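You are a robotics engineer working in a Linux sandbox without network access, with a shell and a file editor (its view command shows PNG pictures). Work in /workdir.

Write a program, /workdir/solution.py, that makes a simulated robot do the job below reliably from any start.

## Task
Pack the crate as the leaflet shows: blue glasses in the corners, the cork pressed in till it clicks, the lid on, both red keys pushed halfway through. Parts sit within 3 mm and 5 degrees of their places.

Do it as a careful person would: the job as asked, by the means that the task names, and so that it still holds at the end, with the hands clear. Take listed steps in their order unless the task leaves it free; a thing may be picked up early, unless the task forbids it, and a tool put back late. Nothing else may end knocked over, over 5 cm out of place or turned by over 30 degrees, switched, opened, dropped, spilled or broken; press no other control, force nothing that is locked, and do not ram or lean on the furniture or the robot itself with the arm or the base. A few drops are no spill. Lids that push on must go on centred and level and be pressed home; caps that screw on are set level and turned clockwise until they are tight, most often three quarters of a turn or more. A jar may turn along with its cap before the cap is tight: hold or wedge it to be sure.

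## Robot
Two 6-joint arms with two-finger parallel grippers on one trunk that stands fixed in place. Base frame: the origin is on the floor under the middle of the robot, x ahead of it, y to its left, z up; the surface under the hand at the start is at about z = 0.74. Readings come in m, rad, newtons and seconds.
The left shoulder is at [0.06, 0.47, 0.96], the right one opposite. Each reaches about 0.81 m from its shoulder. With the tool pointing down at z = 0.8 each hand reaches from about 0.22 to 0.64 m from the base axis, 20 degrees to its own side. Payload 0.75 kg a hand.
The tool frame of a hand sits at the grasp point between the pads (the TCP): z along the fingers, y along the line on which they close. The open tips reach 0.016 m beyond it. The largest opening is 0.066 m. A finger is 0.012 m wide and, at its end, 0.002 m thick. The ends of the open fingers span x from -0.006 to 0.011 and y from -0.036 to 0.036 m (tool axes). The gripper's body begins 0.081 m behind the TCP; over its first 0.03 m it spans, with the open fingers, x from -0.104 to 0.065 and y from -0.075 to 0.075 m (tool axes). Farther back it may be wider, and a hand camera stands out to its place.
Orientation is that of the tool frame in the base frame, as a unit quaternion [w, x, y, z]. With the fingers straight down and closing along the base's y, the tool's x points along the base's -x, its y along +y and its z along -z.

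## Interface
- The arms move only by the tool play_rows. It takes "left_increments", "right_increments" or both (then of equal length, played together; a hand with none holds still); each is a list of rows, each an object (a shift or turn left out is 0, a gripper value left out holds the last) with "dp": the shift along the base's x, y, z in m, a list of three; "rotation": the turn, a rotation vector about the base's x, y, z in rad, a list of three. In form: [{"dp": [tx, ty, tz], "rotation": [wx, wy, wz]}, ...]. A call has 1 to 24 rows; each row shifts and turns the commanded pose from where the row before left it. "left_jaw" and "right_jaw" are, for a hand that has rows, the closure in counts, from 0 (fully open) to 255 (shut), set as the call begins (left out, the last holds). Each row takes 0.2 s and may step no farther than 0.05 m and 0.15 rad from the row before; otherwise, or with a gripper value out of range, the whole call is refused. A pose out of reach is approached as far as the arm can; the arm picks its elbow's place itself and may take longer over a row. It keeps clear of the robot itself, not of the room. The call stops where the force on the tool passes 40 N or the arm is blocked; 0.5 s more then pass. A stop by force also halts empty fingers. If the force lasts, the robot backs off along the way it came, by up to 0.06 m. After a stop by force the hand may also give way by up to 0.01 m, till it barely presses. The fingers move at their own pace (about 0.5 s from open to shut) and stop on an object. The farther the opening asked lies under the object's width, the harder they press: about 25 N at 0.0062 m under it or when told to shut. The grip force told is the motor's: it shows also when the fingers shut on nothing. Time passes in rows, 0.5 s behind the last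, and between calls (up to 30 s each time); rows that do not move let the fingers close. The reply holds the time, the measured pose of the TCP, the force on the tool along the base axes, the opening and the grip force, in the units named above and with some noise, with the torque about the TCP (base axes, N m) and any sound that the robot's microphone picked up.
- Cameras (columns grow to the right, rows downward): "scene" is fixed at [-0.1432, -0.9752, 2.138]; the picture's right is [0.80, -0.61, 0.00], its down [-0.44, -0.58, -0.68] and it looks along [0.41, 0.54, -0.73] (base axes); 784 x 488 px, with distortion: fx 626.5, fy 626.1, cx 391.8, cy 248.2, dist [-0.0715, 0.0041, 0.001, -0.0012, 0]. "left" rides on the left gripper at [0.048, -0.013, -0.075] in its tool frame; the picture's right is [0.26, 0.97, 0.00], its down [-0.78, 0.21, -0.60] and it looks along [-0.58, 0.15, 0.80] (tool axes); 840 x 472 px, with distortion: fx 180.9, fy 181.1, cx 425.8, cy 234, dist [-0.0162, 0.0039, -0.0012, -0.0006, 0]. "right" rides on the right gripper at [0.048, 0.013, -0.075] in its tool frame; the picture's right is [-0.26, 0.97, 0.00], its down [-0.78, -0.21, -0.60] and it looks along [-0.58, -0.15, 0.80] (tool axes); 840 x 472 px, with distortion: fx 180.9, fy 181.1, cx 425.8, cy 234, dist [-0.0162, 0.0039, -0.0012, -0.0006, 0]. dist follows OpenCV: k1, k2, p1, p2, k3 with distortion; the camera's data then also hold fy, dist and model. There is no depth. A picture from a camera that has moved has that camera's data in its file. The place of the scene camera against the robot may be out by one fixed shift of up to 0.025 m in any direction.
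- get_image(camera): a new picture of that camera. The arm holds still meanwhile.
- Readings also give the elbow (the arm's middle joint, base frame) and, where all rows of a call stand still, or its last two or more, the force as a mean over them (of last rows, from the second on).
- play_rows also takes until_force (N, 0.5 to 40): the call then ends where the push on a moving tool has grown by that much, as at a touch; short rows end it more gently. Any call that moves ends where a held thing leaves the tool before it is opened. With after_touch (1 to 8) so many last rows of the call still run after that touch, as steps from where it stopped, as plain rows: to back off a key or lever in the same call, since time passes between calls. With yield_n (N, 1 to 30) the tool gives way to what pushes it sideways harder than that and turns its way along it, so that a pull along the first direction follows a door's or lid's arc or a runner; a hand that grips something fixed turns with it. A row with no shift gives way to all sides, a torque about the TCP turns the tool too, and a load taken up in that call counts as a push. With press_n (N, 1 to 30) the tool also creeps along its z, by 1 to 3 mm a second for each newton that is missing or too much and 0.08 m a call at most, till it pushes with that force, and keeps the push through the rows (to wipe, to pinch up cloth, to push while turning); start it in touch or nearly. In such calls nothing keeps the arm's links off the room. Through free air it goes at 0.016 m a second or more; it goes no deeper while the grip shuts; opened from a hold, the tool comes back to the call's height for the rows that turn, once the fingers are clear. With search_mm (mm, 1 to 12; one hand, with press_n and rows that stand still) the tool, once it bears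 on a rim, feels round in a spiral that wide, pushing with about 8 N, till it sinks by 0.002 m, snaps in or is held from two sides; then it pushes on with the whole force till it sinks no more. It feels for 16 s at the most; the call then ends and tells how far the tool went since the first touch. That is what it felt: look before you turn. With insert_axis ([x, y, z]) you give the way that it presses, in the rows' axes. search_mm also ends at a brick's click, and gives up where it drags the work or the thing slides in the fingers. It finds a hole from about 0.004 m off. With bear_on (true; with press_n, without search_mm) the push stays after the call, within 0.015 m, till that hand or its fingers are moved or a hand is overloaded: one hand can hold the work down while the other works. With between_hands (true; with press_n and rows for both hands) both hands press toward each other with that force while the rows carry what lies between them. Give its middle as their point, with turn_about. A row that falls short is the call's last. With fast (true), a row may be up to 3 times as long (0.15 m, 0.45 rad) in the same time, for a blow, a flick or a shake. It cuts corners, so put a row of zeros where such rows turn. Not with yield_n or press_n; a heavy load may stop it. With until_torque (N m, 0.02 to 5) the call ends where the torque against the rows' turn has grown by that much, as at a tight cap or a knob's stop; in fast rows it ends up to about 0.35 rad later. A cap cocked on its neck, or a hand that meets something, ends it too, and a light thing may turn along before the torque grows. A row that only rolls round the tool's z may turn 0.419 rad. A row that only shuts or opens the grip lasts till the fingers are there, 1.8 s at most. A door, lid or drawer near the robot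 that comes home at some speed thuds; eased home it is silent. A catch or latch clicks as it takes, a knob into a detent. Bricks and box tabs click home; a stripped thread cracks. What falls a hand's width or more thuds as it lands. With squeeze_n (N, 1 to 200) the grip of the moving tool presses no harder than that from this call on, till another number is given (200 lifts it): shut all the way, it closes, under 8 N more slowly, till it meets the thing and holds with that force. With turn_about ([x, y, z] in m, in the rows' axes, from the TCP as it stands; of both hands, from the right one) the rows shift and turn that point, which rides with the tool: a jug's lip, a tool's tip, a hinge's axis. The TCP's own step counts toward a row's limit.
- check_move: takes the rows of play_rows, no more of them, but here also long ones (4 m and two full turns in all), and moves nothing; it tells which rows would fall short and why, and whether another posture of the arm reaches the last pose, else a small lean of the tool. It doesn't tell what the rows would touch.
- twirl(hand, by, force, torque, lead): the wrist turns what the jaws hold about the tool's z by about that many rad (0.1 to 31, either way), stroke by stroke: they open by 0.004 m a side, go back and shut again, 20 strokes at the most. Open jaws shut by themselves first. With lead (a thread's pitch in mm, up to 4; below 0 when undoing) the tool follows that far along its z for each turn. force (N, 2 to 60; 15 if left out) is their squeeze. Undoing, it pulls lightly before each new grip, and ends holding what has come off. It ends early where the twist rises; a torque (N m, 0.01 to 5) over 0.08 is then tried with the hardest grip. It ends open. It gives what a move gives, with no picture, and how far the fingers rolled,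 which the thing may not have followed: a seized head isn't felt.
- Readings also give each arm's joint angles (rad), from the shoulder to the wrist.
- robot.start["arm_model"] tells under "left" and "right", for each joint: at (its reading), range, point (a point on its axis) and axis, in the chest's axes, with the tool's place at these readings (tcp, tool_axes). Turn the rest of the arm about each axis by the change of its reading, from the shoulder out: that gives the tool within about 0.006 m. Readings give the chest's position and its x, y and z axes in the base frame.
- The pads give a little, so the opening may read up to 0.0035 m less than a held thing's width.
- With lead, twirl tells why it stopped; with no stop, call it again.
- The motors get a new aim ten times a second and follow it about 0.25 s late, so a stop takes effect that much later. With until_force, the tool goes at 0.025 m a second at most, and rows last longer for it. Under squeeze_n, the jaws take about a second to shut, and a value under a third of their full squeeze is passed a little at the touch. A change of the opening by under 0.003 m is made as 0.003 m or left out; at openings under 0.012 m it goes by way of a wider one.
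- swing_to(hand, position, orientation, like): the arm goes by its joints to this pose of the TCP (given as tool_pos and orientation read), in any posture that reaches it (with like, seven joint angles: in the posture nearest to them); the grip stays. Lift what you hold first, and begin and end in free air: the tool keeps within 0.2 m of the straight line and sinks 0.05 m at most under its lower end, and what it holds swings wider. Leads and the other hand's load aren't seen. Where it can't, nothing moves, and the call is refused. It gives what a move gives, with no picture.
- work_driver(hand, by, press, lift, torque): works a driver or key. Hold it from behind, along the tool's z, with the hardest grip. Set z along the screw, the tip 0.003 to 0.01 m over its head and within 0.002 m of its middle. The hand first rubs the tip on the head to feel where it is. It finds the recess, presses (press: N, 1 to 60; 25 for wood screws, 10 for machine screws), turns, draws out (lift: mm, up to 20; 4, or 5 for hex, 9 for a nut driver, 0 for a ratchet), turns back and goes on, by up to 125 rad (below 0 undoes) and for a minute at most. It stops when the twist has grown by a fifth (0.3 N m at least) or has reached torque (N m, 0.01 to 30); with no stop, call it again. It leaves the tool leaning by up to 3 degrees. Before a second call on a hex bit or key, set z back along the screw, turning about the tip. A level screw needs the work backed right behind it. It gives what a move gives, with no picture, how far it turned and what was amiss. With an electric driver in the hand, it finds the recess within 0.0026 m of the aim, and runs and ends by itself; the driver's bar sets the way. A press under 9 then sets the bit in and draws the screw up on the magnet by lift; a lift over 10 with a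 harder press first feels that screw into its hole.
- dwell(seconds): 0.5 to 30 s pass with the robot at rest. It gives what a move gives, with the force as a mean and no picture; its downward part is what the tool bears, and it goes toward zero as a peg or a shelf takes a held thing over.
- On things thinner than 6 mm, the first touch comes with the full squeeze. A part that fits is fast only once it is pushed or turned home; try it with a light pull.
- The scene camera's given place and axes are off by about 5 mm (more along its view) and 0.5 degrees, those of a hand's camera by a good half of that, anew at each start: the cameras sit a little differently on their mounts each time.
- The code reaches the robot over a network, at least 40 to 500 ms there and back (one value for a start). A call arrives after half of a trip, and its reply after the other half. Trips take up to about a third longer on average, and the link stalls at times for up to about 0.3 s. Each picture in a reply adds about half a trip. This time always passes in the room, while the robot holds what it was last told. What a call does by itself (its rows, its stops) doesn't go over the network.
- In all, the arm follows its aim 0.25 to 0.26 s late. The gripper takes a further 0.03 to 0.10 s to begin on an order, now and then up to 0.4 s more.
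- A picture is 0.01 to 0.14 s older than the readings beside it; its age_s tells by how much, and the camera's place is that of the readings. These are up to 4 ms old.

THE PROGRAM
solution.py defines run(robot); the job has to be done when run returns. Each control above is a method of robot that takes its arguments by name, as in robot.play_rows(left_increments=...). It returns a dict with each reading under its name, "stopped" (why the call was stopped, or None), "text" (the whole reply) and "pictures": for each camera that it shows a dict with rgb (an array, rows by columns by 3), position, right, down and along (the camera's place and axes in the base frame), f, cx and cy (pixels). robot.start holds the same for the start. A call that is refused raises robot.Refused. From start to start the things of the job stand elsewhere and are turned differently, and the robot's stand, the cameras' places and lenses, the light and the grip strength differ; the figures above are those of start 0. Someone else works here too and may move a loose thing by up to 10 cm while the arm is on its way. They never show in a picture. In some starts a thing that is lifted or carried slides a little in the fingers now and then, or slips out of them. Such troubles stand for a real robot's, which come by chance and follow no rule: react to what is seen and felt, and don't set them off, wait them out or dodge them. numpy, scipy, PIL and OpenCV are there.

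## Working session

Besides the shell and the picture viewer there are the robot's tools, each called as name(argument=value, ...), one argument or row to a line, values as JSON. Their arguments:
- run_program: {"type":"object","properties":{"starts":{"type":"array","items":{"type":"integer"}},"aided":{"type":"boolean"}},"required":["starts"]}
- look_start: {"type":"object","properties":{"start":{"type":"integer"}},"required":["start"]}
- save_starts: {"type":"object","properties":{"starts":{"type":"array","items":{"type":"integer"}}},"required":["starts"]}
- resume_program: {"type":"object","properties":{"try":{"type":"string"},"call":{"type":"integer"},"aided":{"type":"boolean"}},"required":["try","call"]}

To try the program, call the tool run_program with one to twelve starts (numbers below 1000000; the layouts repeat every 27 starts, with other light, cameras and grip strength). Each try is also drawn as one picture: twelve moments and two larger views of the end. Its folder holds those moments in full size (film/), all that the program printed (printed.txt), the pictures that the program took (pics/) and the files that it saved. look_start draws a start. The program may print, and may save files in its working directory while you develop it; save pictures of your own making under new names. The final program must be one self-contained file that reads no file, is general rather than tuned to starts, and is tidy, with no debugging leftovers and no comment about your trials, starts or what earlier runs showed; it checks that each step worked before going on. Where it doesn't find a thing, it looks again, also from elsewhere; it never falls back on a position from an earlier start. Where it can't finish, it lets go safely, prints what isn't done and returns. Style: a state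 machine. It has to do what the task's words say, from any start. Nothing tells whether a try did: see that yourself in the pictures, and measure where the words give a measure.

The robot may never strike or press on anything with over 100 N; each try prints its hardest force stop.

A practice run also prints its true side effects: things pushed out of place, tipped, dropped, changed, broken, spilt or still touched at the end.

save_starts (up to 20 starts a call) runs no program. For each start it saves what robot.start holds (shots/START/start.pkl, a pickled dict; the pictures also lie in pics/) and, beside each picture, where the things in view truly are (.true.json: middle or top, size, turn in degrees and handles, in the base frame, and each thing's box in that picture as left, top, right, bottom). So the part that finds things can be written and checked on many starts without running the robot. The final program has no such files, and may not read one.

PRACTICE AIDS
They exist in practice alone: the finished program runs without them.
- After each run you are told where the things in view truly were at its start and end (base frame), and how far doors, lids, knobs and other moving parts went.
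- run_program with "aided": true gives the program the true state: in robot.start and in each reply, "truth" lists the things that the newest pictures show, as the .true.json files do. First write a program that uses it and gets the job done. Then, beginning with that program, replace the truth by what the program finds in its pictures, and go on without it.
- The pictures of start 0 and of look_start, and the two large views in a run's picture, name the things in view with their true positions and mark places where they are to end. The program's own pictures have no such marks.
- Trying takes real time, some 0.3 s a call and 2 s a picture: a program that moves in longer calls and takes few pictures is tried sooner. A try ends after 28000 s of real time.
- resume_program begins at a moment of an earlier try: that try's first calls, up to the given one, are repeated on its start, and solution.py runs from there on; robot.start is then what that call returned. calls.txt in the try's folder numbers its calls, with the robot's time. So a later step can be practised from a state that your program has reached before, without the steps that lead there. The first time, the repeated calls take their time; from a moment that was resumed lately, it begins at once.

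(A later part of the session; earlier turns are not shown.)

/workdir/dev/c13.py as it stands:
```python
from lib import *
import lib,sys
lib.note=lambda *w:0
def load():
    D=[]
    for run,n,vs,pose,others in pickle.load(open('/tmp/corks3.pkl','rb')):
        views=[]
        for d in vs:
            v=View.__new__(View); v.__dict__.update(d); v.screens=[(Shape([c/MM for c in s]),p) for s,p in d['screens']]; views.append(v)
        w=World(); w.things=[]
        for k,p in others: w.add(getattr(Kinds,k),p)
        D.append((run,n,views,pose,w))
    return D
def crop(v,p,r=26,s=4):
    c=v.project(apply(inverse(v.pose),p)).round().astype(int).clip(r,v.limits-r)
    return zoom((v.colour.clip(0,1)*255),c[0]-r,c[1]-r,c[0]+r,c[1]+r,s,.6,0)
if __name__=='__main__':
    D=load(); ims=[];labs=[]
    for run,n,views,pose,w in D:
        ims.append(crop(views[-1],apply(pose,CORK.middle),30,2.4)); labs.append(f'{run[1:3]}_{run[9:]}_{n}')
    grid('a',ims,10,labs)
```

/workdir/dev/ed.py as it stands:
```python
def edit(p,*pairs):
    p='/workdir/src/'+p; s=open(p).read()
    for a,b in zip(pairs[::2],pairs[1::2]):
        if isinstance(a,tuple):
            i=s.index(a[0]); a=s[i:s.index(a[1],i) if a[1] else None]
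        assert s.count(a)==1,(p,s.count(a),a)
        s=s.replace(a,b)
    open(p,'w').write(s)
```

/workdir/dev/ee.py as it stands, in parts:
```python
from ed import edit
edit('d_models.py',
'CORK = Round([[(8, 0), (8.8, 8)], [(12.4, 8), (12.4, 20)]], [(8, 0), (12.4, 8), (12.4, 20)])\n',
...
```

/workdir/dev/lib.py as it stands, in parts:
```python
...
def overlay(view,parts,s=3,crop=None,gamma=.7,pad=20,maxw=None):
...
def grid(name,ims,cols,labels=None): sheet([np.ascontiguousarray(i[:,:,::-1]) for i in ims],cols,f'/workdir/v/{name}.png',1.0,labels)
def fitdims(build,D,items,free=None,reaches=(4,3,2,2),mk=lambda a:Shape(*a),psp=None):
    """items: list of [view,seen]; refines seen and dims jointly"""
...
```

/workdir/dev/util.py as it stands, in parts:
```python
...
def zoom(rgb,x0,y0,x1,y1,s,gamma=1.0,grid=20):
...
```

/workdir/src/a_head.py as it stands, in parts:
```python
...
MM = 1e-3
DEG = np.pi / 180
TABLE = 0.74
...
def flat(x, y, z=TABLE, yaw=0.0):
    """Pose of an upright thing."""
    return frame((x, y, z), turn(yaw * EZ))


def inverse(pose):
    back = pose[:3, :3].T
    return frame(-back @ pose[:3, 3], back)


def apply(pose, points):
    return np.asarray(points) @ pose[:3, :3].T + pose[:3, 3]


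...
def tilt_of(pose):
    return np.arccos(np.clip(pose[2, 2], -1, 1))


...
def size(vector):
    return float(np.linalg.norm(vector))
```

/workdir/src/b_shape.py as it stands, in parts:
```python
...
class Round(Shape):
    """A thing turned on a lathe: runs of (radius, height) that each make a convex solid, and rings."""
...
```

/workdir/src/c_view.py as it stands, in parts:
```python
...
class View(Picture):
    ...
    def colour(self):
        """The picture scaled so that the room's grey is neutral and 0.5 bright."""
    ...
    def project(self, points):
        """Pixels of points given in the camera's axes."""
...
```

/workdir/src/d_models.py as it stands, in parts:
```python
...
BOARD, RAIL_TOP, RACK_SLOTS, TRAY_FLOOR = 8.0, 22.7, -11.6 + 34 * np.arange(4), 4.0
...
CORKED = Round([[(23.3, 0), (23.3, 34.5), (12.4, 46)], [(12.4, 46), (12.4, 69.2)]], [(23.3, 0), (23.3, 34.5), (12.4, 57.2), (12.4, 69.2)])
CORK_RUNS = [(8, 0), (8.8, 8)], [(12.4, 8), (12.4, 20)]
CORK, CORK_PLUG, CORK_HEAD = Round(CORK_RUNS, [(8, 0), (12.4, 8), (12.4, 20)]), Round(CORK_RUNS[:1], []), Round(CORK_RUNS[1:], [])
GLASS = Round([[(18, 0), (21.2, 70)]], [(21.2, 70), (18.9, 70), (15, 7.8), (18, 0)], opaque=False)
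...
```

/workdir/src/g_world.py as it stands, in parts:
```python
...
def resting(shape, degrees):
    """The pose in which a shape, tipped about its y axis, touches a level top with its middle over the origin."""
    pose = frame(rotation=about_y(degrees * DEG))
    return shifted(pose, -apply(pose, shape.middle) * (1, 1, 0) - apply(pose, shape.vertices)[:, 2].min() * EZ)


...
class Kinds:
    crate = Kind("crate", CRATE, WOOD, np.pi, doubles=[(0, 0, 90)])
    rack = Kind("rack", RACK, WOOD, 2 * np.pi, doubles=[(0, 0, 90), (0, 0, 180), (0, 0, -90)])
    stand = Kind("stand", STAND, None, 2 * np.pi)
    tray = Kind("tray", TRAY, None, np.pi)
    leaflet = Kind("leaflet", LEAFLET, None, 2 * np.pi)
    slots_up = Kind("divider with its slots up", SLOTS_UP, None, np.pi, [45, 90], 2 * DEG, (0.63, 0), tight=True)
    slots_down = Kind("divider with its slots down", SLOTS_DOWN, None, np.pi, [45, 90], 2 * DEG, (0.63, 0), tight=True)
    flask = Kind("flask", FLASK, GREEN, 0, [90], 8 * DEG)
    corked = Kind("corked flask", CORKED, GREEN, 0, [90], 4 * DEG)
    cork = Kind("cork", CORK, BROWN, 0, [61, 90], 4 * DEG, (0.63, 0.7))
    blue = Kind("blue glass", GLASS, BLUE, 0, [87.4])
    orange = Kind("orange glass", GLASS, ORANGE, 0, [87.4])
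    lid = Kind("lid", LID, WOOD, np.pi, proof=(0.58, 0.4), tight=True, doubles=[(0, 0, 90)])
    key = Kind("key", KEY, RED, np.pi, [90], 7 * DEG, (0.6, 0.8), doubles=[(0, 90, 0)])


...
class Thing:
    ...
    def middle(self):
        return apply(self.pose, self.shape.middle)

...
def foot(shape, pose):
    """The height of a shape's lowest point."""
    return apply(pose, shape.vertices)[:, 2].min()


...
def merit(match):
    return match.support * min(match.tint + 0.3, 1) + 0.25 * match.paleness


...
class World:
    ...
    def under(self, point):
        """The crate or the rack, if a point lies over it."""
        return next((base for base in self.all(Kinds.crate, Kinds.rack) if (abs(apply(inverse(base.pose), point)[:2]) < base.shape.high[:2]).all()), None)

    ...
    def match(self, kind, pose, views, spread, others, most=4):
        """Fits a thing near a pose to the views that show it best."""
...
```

View /workdir/v/a.png

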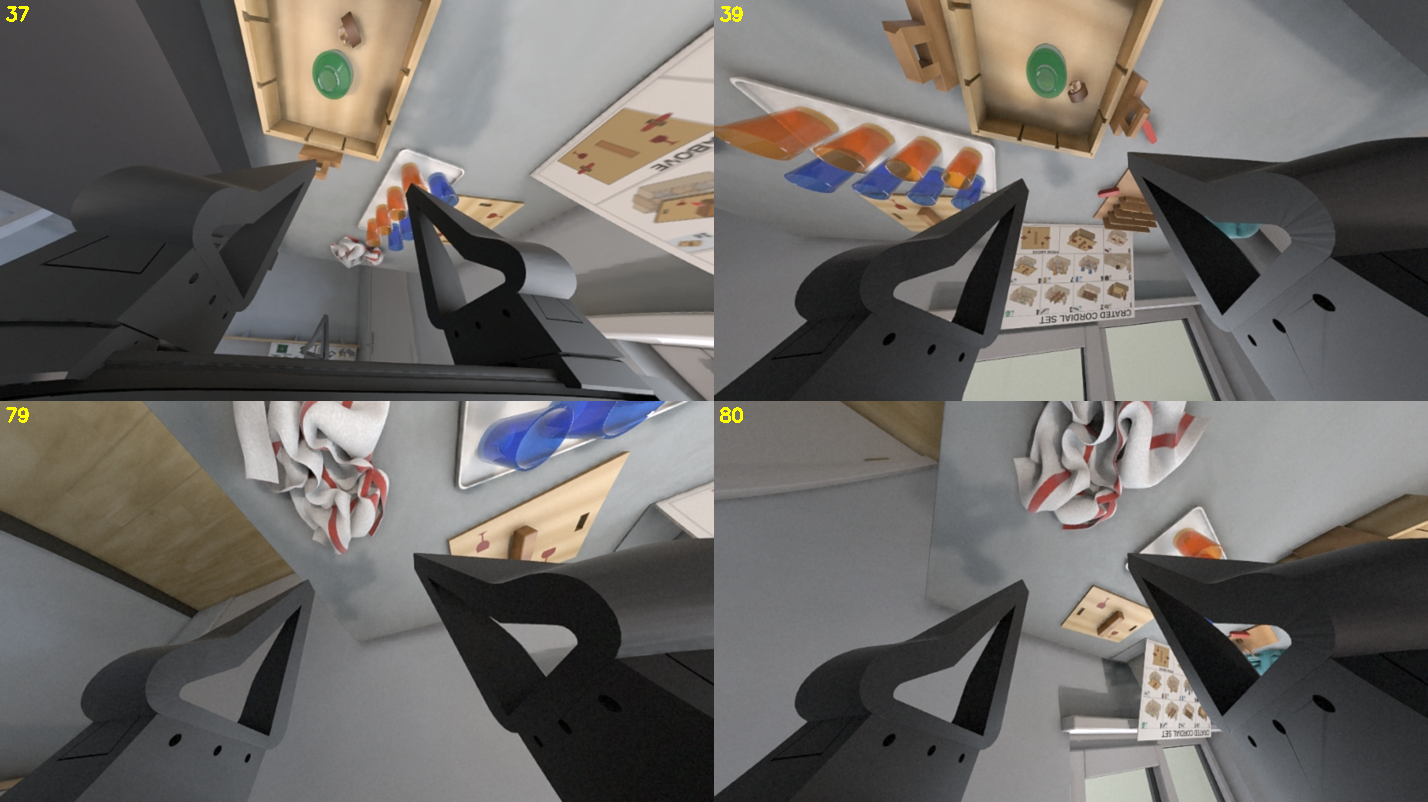

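```bash
cd /workdir; for d in runs/01[5679]_* runs/02[01]_*; do t=$(grep "trouble:" $d/log.txt | sed 's/.*trouble: //' | cut -c1-60 | uniq -c | awk '{$1=$1};1' | head -5 | tr '\n' '|'); [ -n "$t" ] && echo "$(basename $d): $t"; done | cut -c1-260; ls -d runs/01[5679]_* runs/02[01]_* | wc -l
```

```text
017_start42: 1 the crate has been moved|
017_start43: 1 the right arm was stopped: stopped in row 4 (right hand): th|1 the right arm was stopped: stopped in row 10 (right hand): t|1 the right arm was stopped: stopped in row 7 (right hand): th|1 the right arm was stopped: stopped in row 11 (right hand
017_start46: 1 the left arm was stopped: stopped in row 17 (left hand): the|5 the divider with its slots down does not show in the fingers|
017_start51: 1 the flask is not where it was|2 the right arm was stopped: stopped in row 7 (right hand): th|6 no blue glass is in sight|
017_start52: 1 the crate has been moved|
019_start54: 1 the left arm was stopped: stopped in row 5 (left hand): the|1 the right arm was stopped: stopped in row 5 (right hand): th|
019_start64: 5 no key is in sight|
019_start66: 6 no cork is in sight|1 the right arm was stopped: stopped in row 5 (right hand): th|1 the crate is not where it was|
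019_start67: 1 the left arm was stopped: stopped in row 7 (left hand): the|1 the flask is not where it was|1 the orange glass is not where it was|1 the left arm was stopped: stopped in row 11 (left hand): the|
019_start71: 1 the left arm was stopped: stopped in row 14 (left hand): the|7 the cork is out of reach|
019_start78: 1 the flask is not where it was|
019_start84: 1 the blue glass is not where it was|
019_start87: 1 the right arm was stopped: stopped in row 6 (right hand): th|1 the right arm was stopped: stopped in row 9 (right hand): th|
019_start88: 1 the key is not where it was|1 the fingers have slid down the cork|2 no cork is in sight|1 the fingers missed the cork|1 the cork does not show in the fingers|
020_start113: 1 the crate has been moved|
020_start123: 1 the blue glass is not where it was|
020_start126: 1 the crate has been moved|
021_start130: 1 the blue glass is not where it was|1 the key does not go in|
021_start133: 1 the blue glass is not where it was|2 no orange glass is in sight|1 the right arm was stopped: stopped in row 7 (right hand): th|1 cannot convert float NaN to integer|
021_start161: 1 the lid is not where it was|7 the lid is out of reach|
45
```

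```bash
cd /workdir; for r in 017_start43 017_start46 017_start51 019_start54 019_start66 019_start67 019_start71 019_start87 021_start133; do echo "== $r"; grep -B3 "was stopped" runs/$r/log.txt | grep "take\|stopped" | cut -c1-220 | head -6; done
```

```text
== 017_start43
 425 112 1075 trouble: the right arm was stopped: stopped in row 4 (right hand): the held thing left the tool; the commanded pose is now the measured one
 537 135 1354 trouble: the right arm was stopped: stopped in row 10 (right hand): the force on the tool passed its limit at 42 N (the readings are from after the stop); the commanded pose is now the measured one
 592 145 1494 trouble: the right arm was stopped: stopped in row 7 (right hand): the held thing left the tool; the commanded pose is now the measured one
 726 172 1807 trouble: the right arm was stopped: stopped in row 11 (right hand): the held thing left the tool; the commanded pose is now the measured one
== 017_start46
 178  49  476 trouble: the left arm was stopped: stopped in row 17 (left hand): the held thing left the tool; the commanded pose is now the measured one
== 017_start51
 399  99  953 trouble: the right arm was stopped: stopped in row 7 (right hand): the held thing left the tool; the commanded pose is now the measured one
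 418 103  990 trouble: the right arm was stopped: stopped in row 7 (right hand): the held thing left the tool; the commanded pose is now the measured one
== 019_start54
 589 151 1001 trouble: the left arm was stopped: stopped in row 5 (left hand): the held thing left the tool; the commanded pose is now the measured one
 683 173 1173 trouble: the right arm was stopped: stopped in row 5 (right hand): the held thing left the tool; the commanded pose is now the measured one
== 019_start66
 659 186 1477 trouble: the right arm was stopped: stopped in row 5 (right hand): the held thing left the tool; the commanded pose is now the measured one
== 019_start67
  50  19  128 trouble: the left arm was stopped: stopped in row 7 (left hand): the held thing left the tool; the commanded pose is now the measured one
 717 167 1241 trouble: the left arm was stopped: stopped in row 11 (left hand): the held thing left the tool; the commanded pose is now the measured one
== 019_start71
 281  76  525 trouble: the left arm was stopped: stopped in row 14 (left hand): the held thing left the tool; the commanded pose is now the measured one
== 019_start87
 784 177 1440 trouble: the right arm was stopped: stopped in row 6 (right hand): the arm was blocked; the commanded pose is now the measured one
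 785 177 1442 trouble: the right arm was stopped: stopped in row 9 (right hand): the arm was blocked; the commanded pose is now the measured one
== 021_start133
 637 156 1339 trouble: the right arm was stopped: stopped in row 7 (right hand): the held thing left the tool; the commanded pose is now the measured one
```

```bash
cd /workdir/dev; cat > c14.py <<'EOF'
from c13 import *
D=load(); ims=[];labs=[]
K=Kinds.cork
def ground(w,p):
    b=w.under(p); return TABLE+BOARD*MM*(b is not None and b.kind is Kinds.rack)
def tumbled(w,middle,views):
    spread=np.r_[4*MM,4*MM,1*MM,2*DEG,2*DEG,12*DEG]
    poses=[flat(*middle[:2],ground(w,middle),yaw)@rest for rest in K.rests[1:] for yaw in np.arange(8)*np.pi/4]
    ms=[w.match(K,p,views,spread,w.things) for p in poses]
    return [w.match(K,m.pose,views,spread/2,w.things) for m in sorted(ms,key=merit)[-3:]]
def d(m,w): return '%.2f t%3.0f z%+4.1f'%(merit(m),tilt_of(m.pose)/DEG,(foot(CORK,m.pose)-ground(w,apply(m.pose,CORK.middle)))/MM)
for run,n,views,pose,w in D[int(sys.argv[1])::2]:
    if 'start171' in run and n>120 or n==96: continue
    mid=apply(pose,CORK.middle); out=[]
    for k in sorted({1,len(views)}):
        up=w.match(K,flat(*mid[:2],ground(w,mid)),views[:k],np.r_[3.5*MM,3.5*MM,1.5*MM,2*DEG,2*DEG,.1*DEG],w.things)
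        t=max(tumbled(w,mid,views[:k]),key=merit); out.append(d(up,w)+' | '+d(t,w)+(' <<' if merit(t)>merit(up)+.03 else '   '))
    print(run[1:3],run[9:].rjust(3),n,*out,sep='  ')
EOF
(python c14.py 0 > /tmp/a0.txt & python c14.py 1 > /tmp/a1.txt; wait); sort /tmp/a0.txt /tmp/a1.txt
```

```text
18   63  133  0.80 t  1 z+1.1 | 0.60 t 59 z+0.1     0.80 t  3 z+2.4 | 0.56 t 58 z+1.4   
18   63  158  0.80 t  0 z+0.0 | 0.71 t 61 z-0.1     0.81 t  3 z-3.0 | 0.71 t 58 z-2.8   
19   54  299  0.80 t  2 z+1.6 | 0.63 t 60 z-1.0     0.78 t  5 z-0.6 | 0.62 t 60 z-0.4   
19   55  258  0.80 t  0 z+0.1 | 0.63 t 59 z+0.1     0.83 t  2 z+1.6 | 0.63 t 58 z+2.3   
19   56  263  0.78 t  5 z+0.6 | 0.68 t 92 z-0.6     0.77 t  3 z-1.1 | 0.68 t 59 z-1.7   
19   64  315  0.79 t  0 z+1.3 | 0.59 t 58 z-1.0     0.75 t  3 z+0.6 | 0.62 t 56 z-1.9   
19   66  413  0.83 t  1 z-0.4 | 0.67 t 59 z+0.1     0.80 t  3 z-0.1 | 0.66 t 58 z+0.6   
19   67  362  0.78 t  0 z-0.1 | 0.60 t 60 z+0.2     0.80 t  3 z+1.7 | 0.59 t 60 z+2.4   
19   71  265  0.79 t  1 z+2.4 | 0.67 t 61 z+0.1     0.77 t  1 z+0.9 | 0.68 t 56 z+0.6   
19   78  353  0.77 t  1 z+1.2 | 0.64 t 58 z-0.8     0.77 t  3 z+0.8 | 0.66 t 54 z-1.4   
19   84  284  0.82 t  1 z+1.0 | 0.65 t 59 z+0.5     0.82 t  1 z+0.5 | 0.62 t 56 z+0.2   
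19   87  353  0.77 t  1 z+7.9 | 0.58 t 61 z+8.2     0.53 t  2 z+8.6 | 0.52 t 57 z+6.0   
19   88  297  0.67 t  0 z+0.6 | 0.72 t 93 z-1.9 <<  0.57 t  1 z-1.1 | 0.70 t 94 z-1.4 <<
19   88  407  0.00 t  0 z+0.0 | 0.00 t 90 z+0.0     0.00 t  0 z+0.0 | 0.00 t 90 z+0.0   
19   88  455  0.00 t  0 z+0.0 | 0.00 t 90 z+0.0     0.00 t  0 z+0.0 | 0.00 t 90 z+0.0   
19   88  495  0.63 t  2 z+0.4 | 0.62 t 57 z+0.3     0.51 t  1 z+0.6 | 0.62 t 55 z+0.7 <<
19   88  576  0.00 t  0 z+0.0 | 0.00 t 90 z+0.0   
19   88  580  0.00 t  0 z+0.0 | 0.00 t 90 z+0.0   
19   88  583  0.00 t  0 z+0.0 | 0.00 t 90 z+0.0     0.00 t  0 z+0.0 | 0.00 t 90 z+0.0   
20  112  288  0.80 t  3 z-0.9 | 0.65 t 60 z-0.6     0.77 t  4 z-0.3 | 0.61 t 60 z+0.4   
20  113  274  0.82 t  0 z-0.6 | 0.71 t 61 z-0.2     0.77 t  3 z+1.2 | 0.72 t 59 z-0.1   
20  116  306  0.83 t  0 z-0.2 | 0.65 t 63 z+0.2     0.77 t  4 z+1.5 | 0.57 t 57 z+1.2   
20  117  262  0.81 t  1 z-0.7 | 0.63 t 60 z-0.6     0.81 t  5 z+0.1 | 0.64 t 58 z+0.5   
20  119  329  0.79 t  1 z-0.3 | 0.63 t 58 z+0.0     0.82 t  3 z+1.3 | 0.65 t 58 z+0.8   
20  122  264  0.79 t  1 z+1.5 | 0.62 t 59 z+0.5     0.74 t  1 z+2.8 | 0.57 t 59 z+1.2   
20  123  265  0.79 t  1 z-0.1 | 0.64 t 57 z-0.8     0.83 t  3 z-0.5 | 0.63 t 58 z-0.8   
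20  124  266  0.64 t  1 z+1.4 | 0.54 t 58 z-0.0     0.70 t  3 z+2.3 | 0.55 t 57 z+0.5   
20  126  303  0.78 t  1 z+0.4 | 0.61 t 57 z-0.6     0.80 t  3 z+10.0 | 0.62 t 55 z-1.1   
20  127  288  0.84 t  2 z+0.6 | 0.67 t 59 z+0.2     0.82 t  1 z-1.1 | 0.66 t 60 z-0.8   
20  128  266  0.82 t  2 z-1.4 | 0.71 t 60 z-0.5     0.80 t  6 z+0.3 | 0.73 t 58 z+0.6   
21  129  257  0.83 t  1 z+2.2 | 0.65 t 58 z+0.1     0.82 t  1 z+0.2 | 0.63 t 58 z-0.3   
21  130  259  0.82 t  1 z+1.2 | 0.65 t 58 z+0.5     0.80 t  2 z-1.4 | 0.58 t 62 z-1.0   
21  131  271  0.74 t  0 z-0.0 | 0.65 t 58 z-0.0     0.76 t  3 z+0.3 | 0.61 t 59 z-0.2   
21  133  271  0.74 t  1 z+0.7 | 0.65 t 59 z+0.2     0.74 t  2 z+1.1 | 0.60 t 57 z+0.5   
21  134  261  0.82 t  1 z+0.2 | 0.68 t 59 z-0.3     0.83 t  4 z+0.5 | 0.67 t 59 z-0.1   
21  142  313  0.54 t  2 z-1.1 | 0.70 t 93 z-2.8 <<  0.55 t  2 z-0.5 | 0.66 t 93 z-1.5 <<
21  142  341  0.81 t  1 z+0.4 | 0.62 t 58 z-0.7     0.78 t  4 z-1.5 | 0.67 t 54 z-1.3   
21  156  262  0.77 t  5 z+1.0 | 0.64 t 58 z-0.1     0.77 t  6 z-0.6 | 0.62 t 58 z-0.7   
21  157  260  0.84 t  2 z+1.1 | 0.64 t 59 z+0.5     0.83 t  1 z+0.7 | 0.61 t 60 z+0.4   
21  158  267  0.82 t  0 z-0.3 | 0.61 t 60 z-1.3     0.80 t  4 z+0.6 | 0.64 t 58 z-1.1   
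21  160  269  0.79 t  1 z+0.6 | 0.60 t 59 z-0.8     0.80 t  4 z-0.7 | 0.60 t 58 z-0.3   
21  161  270  0.80 t  1 z+0.3 | 0.66 t 58 z+0.2     0.76 t  4 z-0.5 | 0.63 t 56 z-0.3   
22  170  139  0.75 t  1 z+0.3 | 0.54 t 59 z+0.1     0.71 t  3 z-0.6 | 0.56 t 60 z+1.2   
22  170  149  0.64 t  0 z+0.1 | 0.48 t 90 z+0.1   
22  170  154  0.74 t  1 z+0.3 | 0.58 t 60 z+0.3     0.73 t  3 z-0.2 | 0.57 t 62 z+1.1   
22  170  160  0.75 t  1 z-0.9 | 0.52 t 58 z+0.2     0.76 t  3 z+1.4 | 0.55 t 56 z+1.4   
22  170  184  0.81 t  0 z-0.1 | 0.67 t 57 z-0.2     0.69 t  1 z-1.7 | 0.62 t 57 z+0.5   
22  170  189  0.75 t  0 z-0.3 | 0.71 t 55 z-0.9   
22  170  283  0.75 t  0 z-0.1 | 0.75 t 56 z-0.7   
22  170  287  0.75 t  0 z-0.3 | 0.75 t 56 z-0.6   
22  170  309  0.74 t  0 z-0.2 | 0.74 t 55 z-1.0   
22  171  114  0.82 t  1 z+1.0 | 0.66 t 58 z+0.4     0.82 t  3 z+2.5 | 0.64 t 57 z+1.0   
22  172  181  0.83 t  1 z+1.4 | 0.74 t 53 z-0.5     0.81 t  1 z+1.9 | 0.63 t 57 z+1.0   
```

```bash
cd /workdir/dev; cat > c15.py <<'EOF'
from c13 import *
D=load(); K=Kinds.cork; ims=[]
for sel in (lambda r,n:'170' in r and n>180, lambda r,n:'start88' in r and n==495):
    E=[e for e in D if sel(e[0],e[1])]
    views=[v for e in E for v in e[2]]; w=E[0][4]; mid=apply(E[0][3],CORK.middle)
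    ms=[w.match(K,flat(*mid[:2],TABLE,y)@resting(CORK,t),views,np.r_[[4*MM]*3,[10*DEG]*3],w.things,8) for y in np.arange(8)*np.pi/4 for t in(40,60)]
    ms=[w.match(K,m.pose,views,np.r_[[2*MM]*3,[5*DEG]*3],w.things,8) for m in sorted(ms,key=merit)[-4:]]
    for m in ms: print(round(merit(m),2),tilt_of(m.pose)/DEG,m.pose[:3,2],(foot(CORK,m.pose)-TABLE)/MM)
    m=max(ms,key=merit)
    ims+=[overlay(v,[(CORK,inverse(v.pose)@m.pose)],maxw=330,pad=10) for v in views]
grid('a',ims,4)
EOF
python c15.py
```

```text
0.63 12.853693043659128 [-0.22  0.04  0.97] -3.462166111915854
0.72 48.18672348486321 [ 0.53 -0.53  0.67] -4.457041681334428
0.73 48.24861023949381 [ 0.53 -0.53  0.67] -4.23121602599541
0.73 48.342301481172875 [ 0.53 -0.52  0.66] -4.248516074646158
0.64 29.667767464637098 [-0.47 -0.15  0.87] -4.8360207554732915
0.62 27.017725042045434 [-0.43 -0.13  0.89] -4.018889584954777
0.64 49.831077278463425 [0.15 0.75 0.65] -0.9882080459960862
0.66 47.02920583912187 [0.17 0.71 0.68] -7.050776420476912
```

View /workdir/v/a.png

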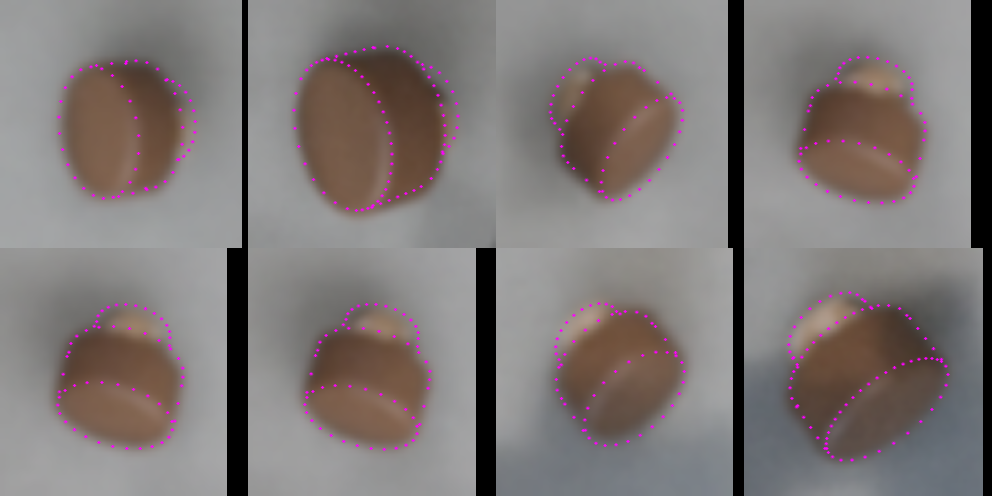

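```bash
cd /workdir/dev; cat > c16.py <<'EOF'
from c13 import *
D=load(); K=Kinds.cork; ims=[]
for run,n,views,pose,w in D:
    if (run[-2:],n) in (('88',297),('88',407),('88',455),('63',158),('42',313)):
        for v in views: 
            c=v.project(apply(inverse(v.pose),apply(pose,CORK.middle))).round().astype(int); r=int(0.024/size(apply(inverse(v.pose),apply(pose,CORK.middle)))*181*1.2)
            ims.append(zoom((v.colour.clip(0,1)*255),c[0]-r,c[1]-r,c[0]+r,c[1]+r,130/r,.6,0))
grid('a',ims,5)
EOF
python c16.py
```

```text
(no output)
```

View /workdir/v/a.png

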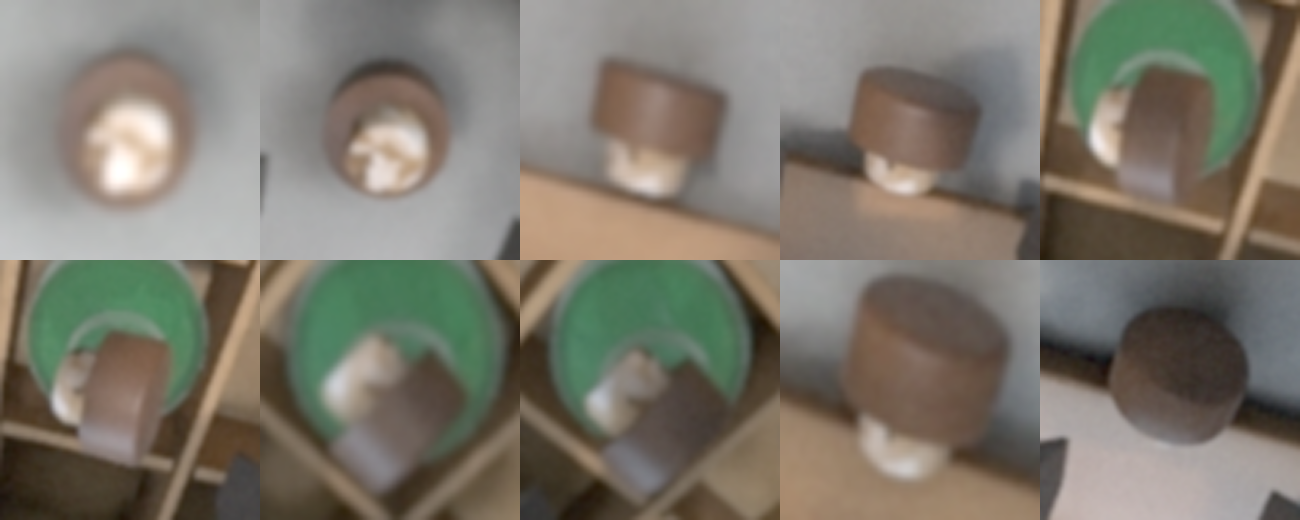

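```bash
cd /workdir/dev; cat > c17.py <<'EOF'
from c13 import *
D=load(); K=Kinds.cork; ims=[]; items=[]
for sel,tl in ((lambda r,n:'170' in r and n>180,(50,)), (lambda r,n:'start88' in r and n==495,(50,)),(lambda r,n:'start88' in r and n==297,(90,)),(lambda r,n:'start142' in r and n==313,(90,))):
    E=[e for e in D if sel(e[0],e[1])]
    views=[v for e in E for v in e[2]]; w=E[0][4]; mid=apply(E[0][3],CORK.middle)
    ms=[w.match(K,flat(*mid[:2],TABLE,y)@resting(CORK,t),views,np.r_[[4*MM]*3,[8*DEG]*3],w.things,8) for y in np.arange(12)*np.pi/6 for t in tl]
    m=max(ms,key=merit); print(merit(m),tilt_of(m.pose)/DEG)
    items+=[[v,inverse(v.pose)@m.pose] for v in views]
def build(r0,r1,z0,R,H): return [[(r0,z0),(r1,8)],[(R,8),(R,H)]],[(r0,z0),(R,8),(R,H)]
Dm=fitdims(build,dict(r0=7,r1=8,z0=0,R=12.4,H=20),items,free=['r0','r1','z0','H'],reaches=(2.5,2,2,2,2),mk=lambda a:Round(*a),psp=np.r_[[.002]*3,[2*DEG]*3])
S=Round(*build(**Dm))
for v,seen in items: print(round(tilt_of(v.pose@seen)/DEG),round((foot(S,v.pose@seen)-TABLE)/MM,1),end='; ')
grid('a',[overlay(v,[(S,seen)],maxw=300,pad=10) for v,seen in items],4)
EOF
python c17.py
```

```text
0.7184365401183683 48.401668032046935
0.6687471926278008 47.04812339409011
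0.6927649960538088 93.55609777514134
0.6630072832953257 92.55902357137406
2.5 0.752 {'r0': 7.02, 'r1': 8.2, 'z0': 0.14, 'H': 19.57}
2 0.77 {'r0': 7.16, 'r1': 8.49, 'z0': 0.25, 'H': 19.38}
2 0.774 {'r0': 7.31, 'r1': 8.58, 'z0': 0.38, 'H': 19.3}
2 0.775 {'r0': 7.32, 'r1': 8.52, 'z0': 0.37, 'H': 19.24}
2 0.774 {'r0': 7.37, 'r1': 8.54, 'z0': 0.42, 'H': 19.2}
sd {'r0': 0.2, 'r1': 0.85, 'z0': 0.23, 'H': 0.13}
48 -3.0; 49 -0.1; 50 -2.1; 49 -2.2; 50 -1.3; 50 -1.2; 48 -4.9; 49 -1.8; 92 -1.1; 93 0.1; 93 -0.1; 94 1.1; 
```

View /workdir/v/a.png

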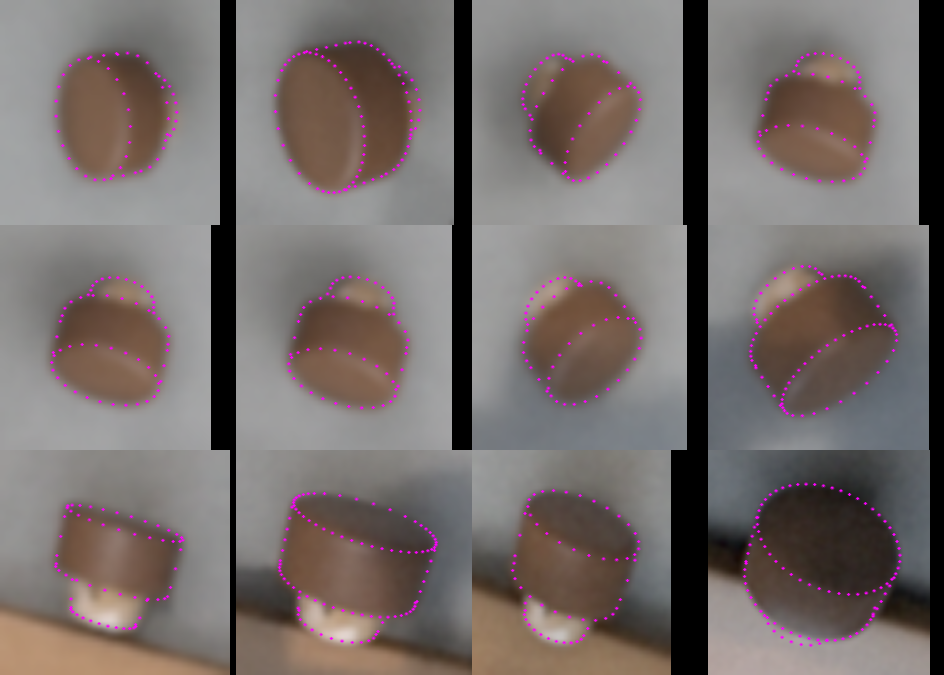

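```bash
cd /workdir; cp -r src bak/src_ctx10_start; cd dev; cat > e1.py <<'EOF'
from ed import edit
edit('d_models.py','CORK_RUNS = [(8, 0), (8.8, 8)]','CORK_RUNS = [(7.2, 0), (8.6, 8)]','Round(CORK_RUNS, [(8, 0), (12.4, 8)','Round(CORK_RUNS, [(7.2, 0), (12.4, 8)')
edit('g_world.py','BROWN, 0, [61, 90]','BROWN, 0, [49, 90]')
EOF
python e1.py; (python c14.py 0 > /tmp/a0.txt & python c14.py 1 > /tmp/a1.txt; wait); sort /tmp/a0.txt /tmp/a1.txt | grep -v "0.00 t"
```

```text
18   63  133  0.80 t  1 z+1.2 | 0.64 t 49 z+0.1     0.80 t  3 z+2.4 | 0.62 t 47 z+1.5   
18   63  158  0.80 t  0 z+0.0 | 0.75 t 49 z-0.6     0.81 t  3 z-2.9 | 0.76 t 44 z-2.9   
19   54  299  0.80 t  2 z+1.9 | 0.66 t 49 z-0.2     0.78 t  5 z-0.5 | 0.65 t 48 z+1.3   
19   55  258  0.80 t  0 z+0.1 | 0.71 t 47 z+0.1     0.83 t  2 z+1.6 | 0.68 t 48 z+1.1   
19   56  263  0.78 t  5 z+0.6 | 0.71 t 48 z+0.2     0.76 t  4 z-1.1 | 0.68 t 47 z+0.3   
19   64  315  0.79 t  0 z+1.3 | 0.65 t 48 z-0.8     0.75 t  3 z+0.7 | 0.64 t 48 z-1.4   
19   66  413  0.83 t  1 z-0.3 | 0.76 t 49 z+0.0     0.80 t  3 z-0.1 | 0.68 t 50 z+0.4   
19   67  362  0.78 t  0 z-0.1 | 0.76 t 48 z+0.4     0.80 t  3 z+1.8 | 0.66 t 48 z+1.6   
19   71  265  0.79 t  1 z+2.4 | 0.76 t 49 z+0.2     0.77 t  1 z+0.9 | 0.71 t 51 z+0.5   
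19   78  353  0.77 t  1 z+1.3 | 0.70 t 47 z-0.6     0.77 t  3 z+0.9 | 0.66 t 51 z-0.3   
19   84  284  0.82 t  1 z+1.0 | 0.67 t 49 z+0.8     0.82 t  1 z+0.5 | 0.71 t 45 z+1.8   
19   87  353  0.77 t  1 z+7.9 | 0.64 t 47 z+7.5     0.53 t  2 z+8.6 | 0.56 t 51 z+3.6   
19   88  297  0.67 t  0 z+0.6 | 0.74 t 93 z-1.7 <<  0.57 t  1 z-1.1 | 0.74 t 94 z-1.8 <<
19   88  495  0.63 t  2 z+0.5 | 0.69 t 49 z-1.0 <<  0.51 t  1 z+0.7 | 0.68 t 48 z-2.2 <<
20  112  288  0.80 t  3 z-0.9 | 0.76 t 47 z-0.2     0.77 t  4 z-0.2 | 0.64 t 46 z+1.7   
20  113  274  0.82 t  0 z-0.6 | 0.79 t 49 z+0.5     0.77 t  3 z+1.6 | 0.74 t 45 z+1.9   
20  116  306  0.83 t  0 z-0.2 | 0.62 t 47 z-0.9     0.77 t  4 z+1.6 | 0.63 t 47 z+0.3   
20  117  262  0.81 t  1 z-0.7 | 0.75 t 49 z+0.2     0.81 t  5 z+0.2 | 0.68 t 48 z+0.6   
20  119  329  0.79 t  1 z-0.3 | 0.68 t 50 z+0.1     0.82 t  3 z+1.3 | 0.67 t 51 z+0.8   
20  122  264  0.79 t  1 z+1.5 | 0.75 t 49 z+0.5     0.74 t  1 z+2.9 | 0.64 t 51 z+1.6   
20  123  265  0.79 t  1 z-0.1 | 0.71 t 48 z-0.5     0.83 t  3 z-0.5 | 0.68 t 47 z-1.5   
20  124  266  0.64 t  1 z+1.4 | 0.59 t 47 z+1.1     0.70 t  3 z+2.3 | 0.53 t 50 z+0.6   
20  126  303  0.78 t  1 z+0.4 | 0.67 t 48 z-0.6     0.80 t  3 z+10.1 | 0.65 t 48 z-0.7   
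20  127  288  0.84 t  2 z+0.6 | 0.69 t 46 z+0.3     0.82 t  1 z-1.1 | 0.64 t 46 z+0.3   
20  128  266  0.82 t  2 z-1.4 | 0.76 t 50 z+0.1     0.80 t  5 z+0.4 | 0.72 t 47 z+0.3   
21  129  257  0.83 t  1 z+2.2 | 0.68 t 48 z+0.1     0.82 t  2 z+0.2 | 0.69 t 46 z+1.9   
21  130  259  0.82 t  1 z+1.2 | 0.65 t 48 z+0.2     0.80 t  2 z-1.3 | 0.62 t 45 z-0.3   
21  131  271  0.74 t  0 z-0.0 | 0.68 t 48 z-0.2     0.76 t  3 z+0.3 | 0.62 t 50 z-0.2   
21  133  271  0.74 t  1 z+0.7 | 0.62 t 47 z-0.1     0.74 t  2 z+1.1 | 0.63 t 45 z+1.2   
21  134  261  0.82 t  1 z+0.2 | 0.69 t 48 z-0.1     0.83 t  4 z+0.5 | 0.68 t 48 z-0.7   
21  142  313  0.54 t  2 z-1.1 | 0.78 t 93 z-2.5 <<  0.57 t  2 z-0.2 | 0.73 t 93 z-1.4 <<
21  142  341  0.81 t  1 z+0.4 | 0.70 t 48 z-0.3     0.78 t  4 z-1.5 | 0.69 t 47 z-1.9   
21  156  262  0.77 t  5 z+1.1 | 0.71 t 47 z+0.0     0.76 t  6 z-0.5 | 0.71 t 43 z+1.2   
21  157  260  0.84 t  2 z+1.2 | 0.71 t 48 z-0.2     0.83 t  1 z+0.7 | 0.69 t 49 z+2.4   
21  158  267  0.82 t  0 z-0.3 | 0.70 t 50 z-0.2     0.80 t  4 z+0.7 | 0.66 t 48 z-1.1   
21  160  269  0.79 t  1 z+0.6 | 0.67 t 48 z-0.6     0.80 t  4 z-0.6 | 0.66 t 46 z-2.3   
21  161  270  0.80 t  1 z+0.3 | 0.67 t 49 z+0.0     0.76 t  4 z-0.5 | 0.65 t 45 z-0.5   
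22  170  139  0.75 t  1 z+0.4 | 0.63 t 49 z+0.0     0.71 t  3 z-0.6 | 0.60 t 46 z+0.5   
22  170  149  0.64 t  0 z+0.1 | 0.54 t 49 z-0.1   
22  170  154  0.74 t  1 z+0.3 | 0.59 t 48 z+0.3     0.71 t  3 z-0.1 | 0.61 t 48 z+0.9   
22  170  160  0.75 t  1 z-0.9 | 0.60 t 48 z+0.5     0.76 t  3 z+1.5 | 0.60 t 46 z+0.8   
22  170  184  0.81 t  0 z-0.1 | 0.79 t 49 z-0.9     0.69 t  1 z-1.7 | 0.78 t 48 z-2.0 <<
22  170  189  0.75 t  0 z-0.3 | 0.78 t 50 z-1.0   
22  170  283  0.75 t  0 z-0.1 | 0.74 t 50 z-1.2   
22  170  287  0.75 t  0 z-0.3 | 0.78 t 50 z-1.1   
22  170  309  0.74 t  0 z-0.2 | 0.77 t 50 z-1.4   
22  171  114  0.82 t  1 z+1.0 | 0.67 t 48 z+0.9     0.82 t  3 z+2.5 | 0.66 t 50 z+0.8   
22  172  181  0.83 t  1 z+1.4 | 0.80 t 49 z-0.2     0.81 t  1 z+1.9 | 0.80 t 49 z-0.6   
```

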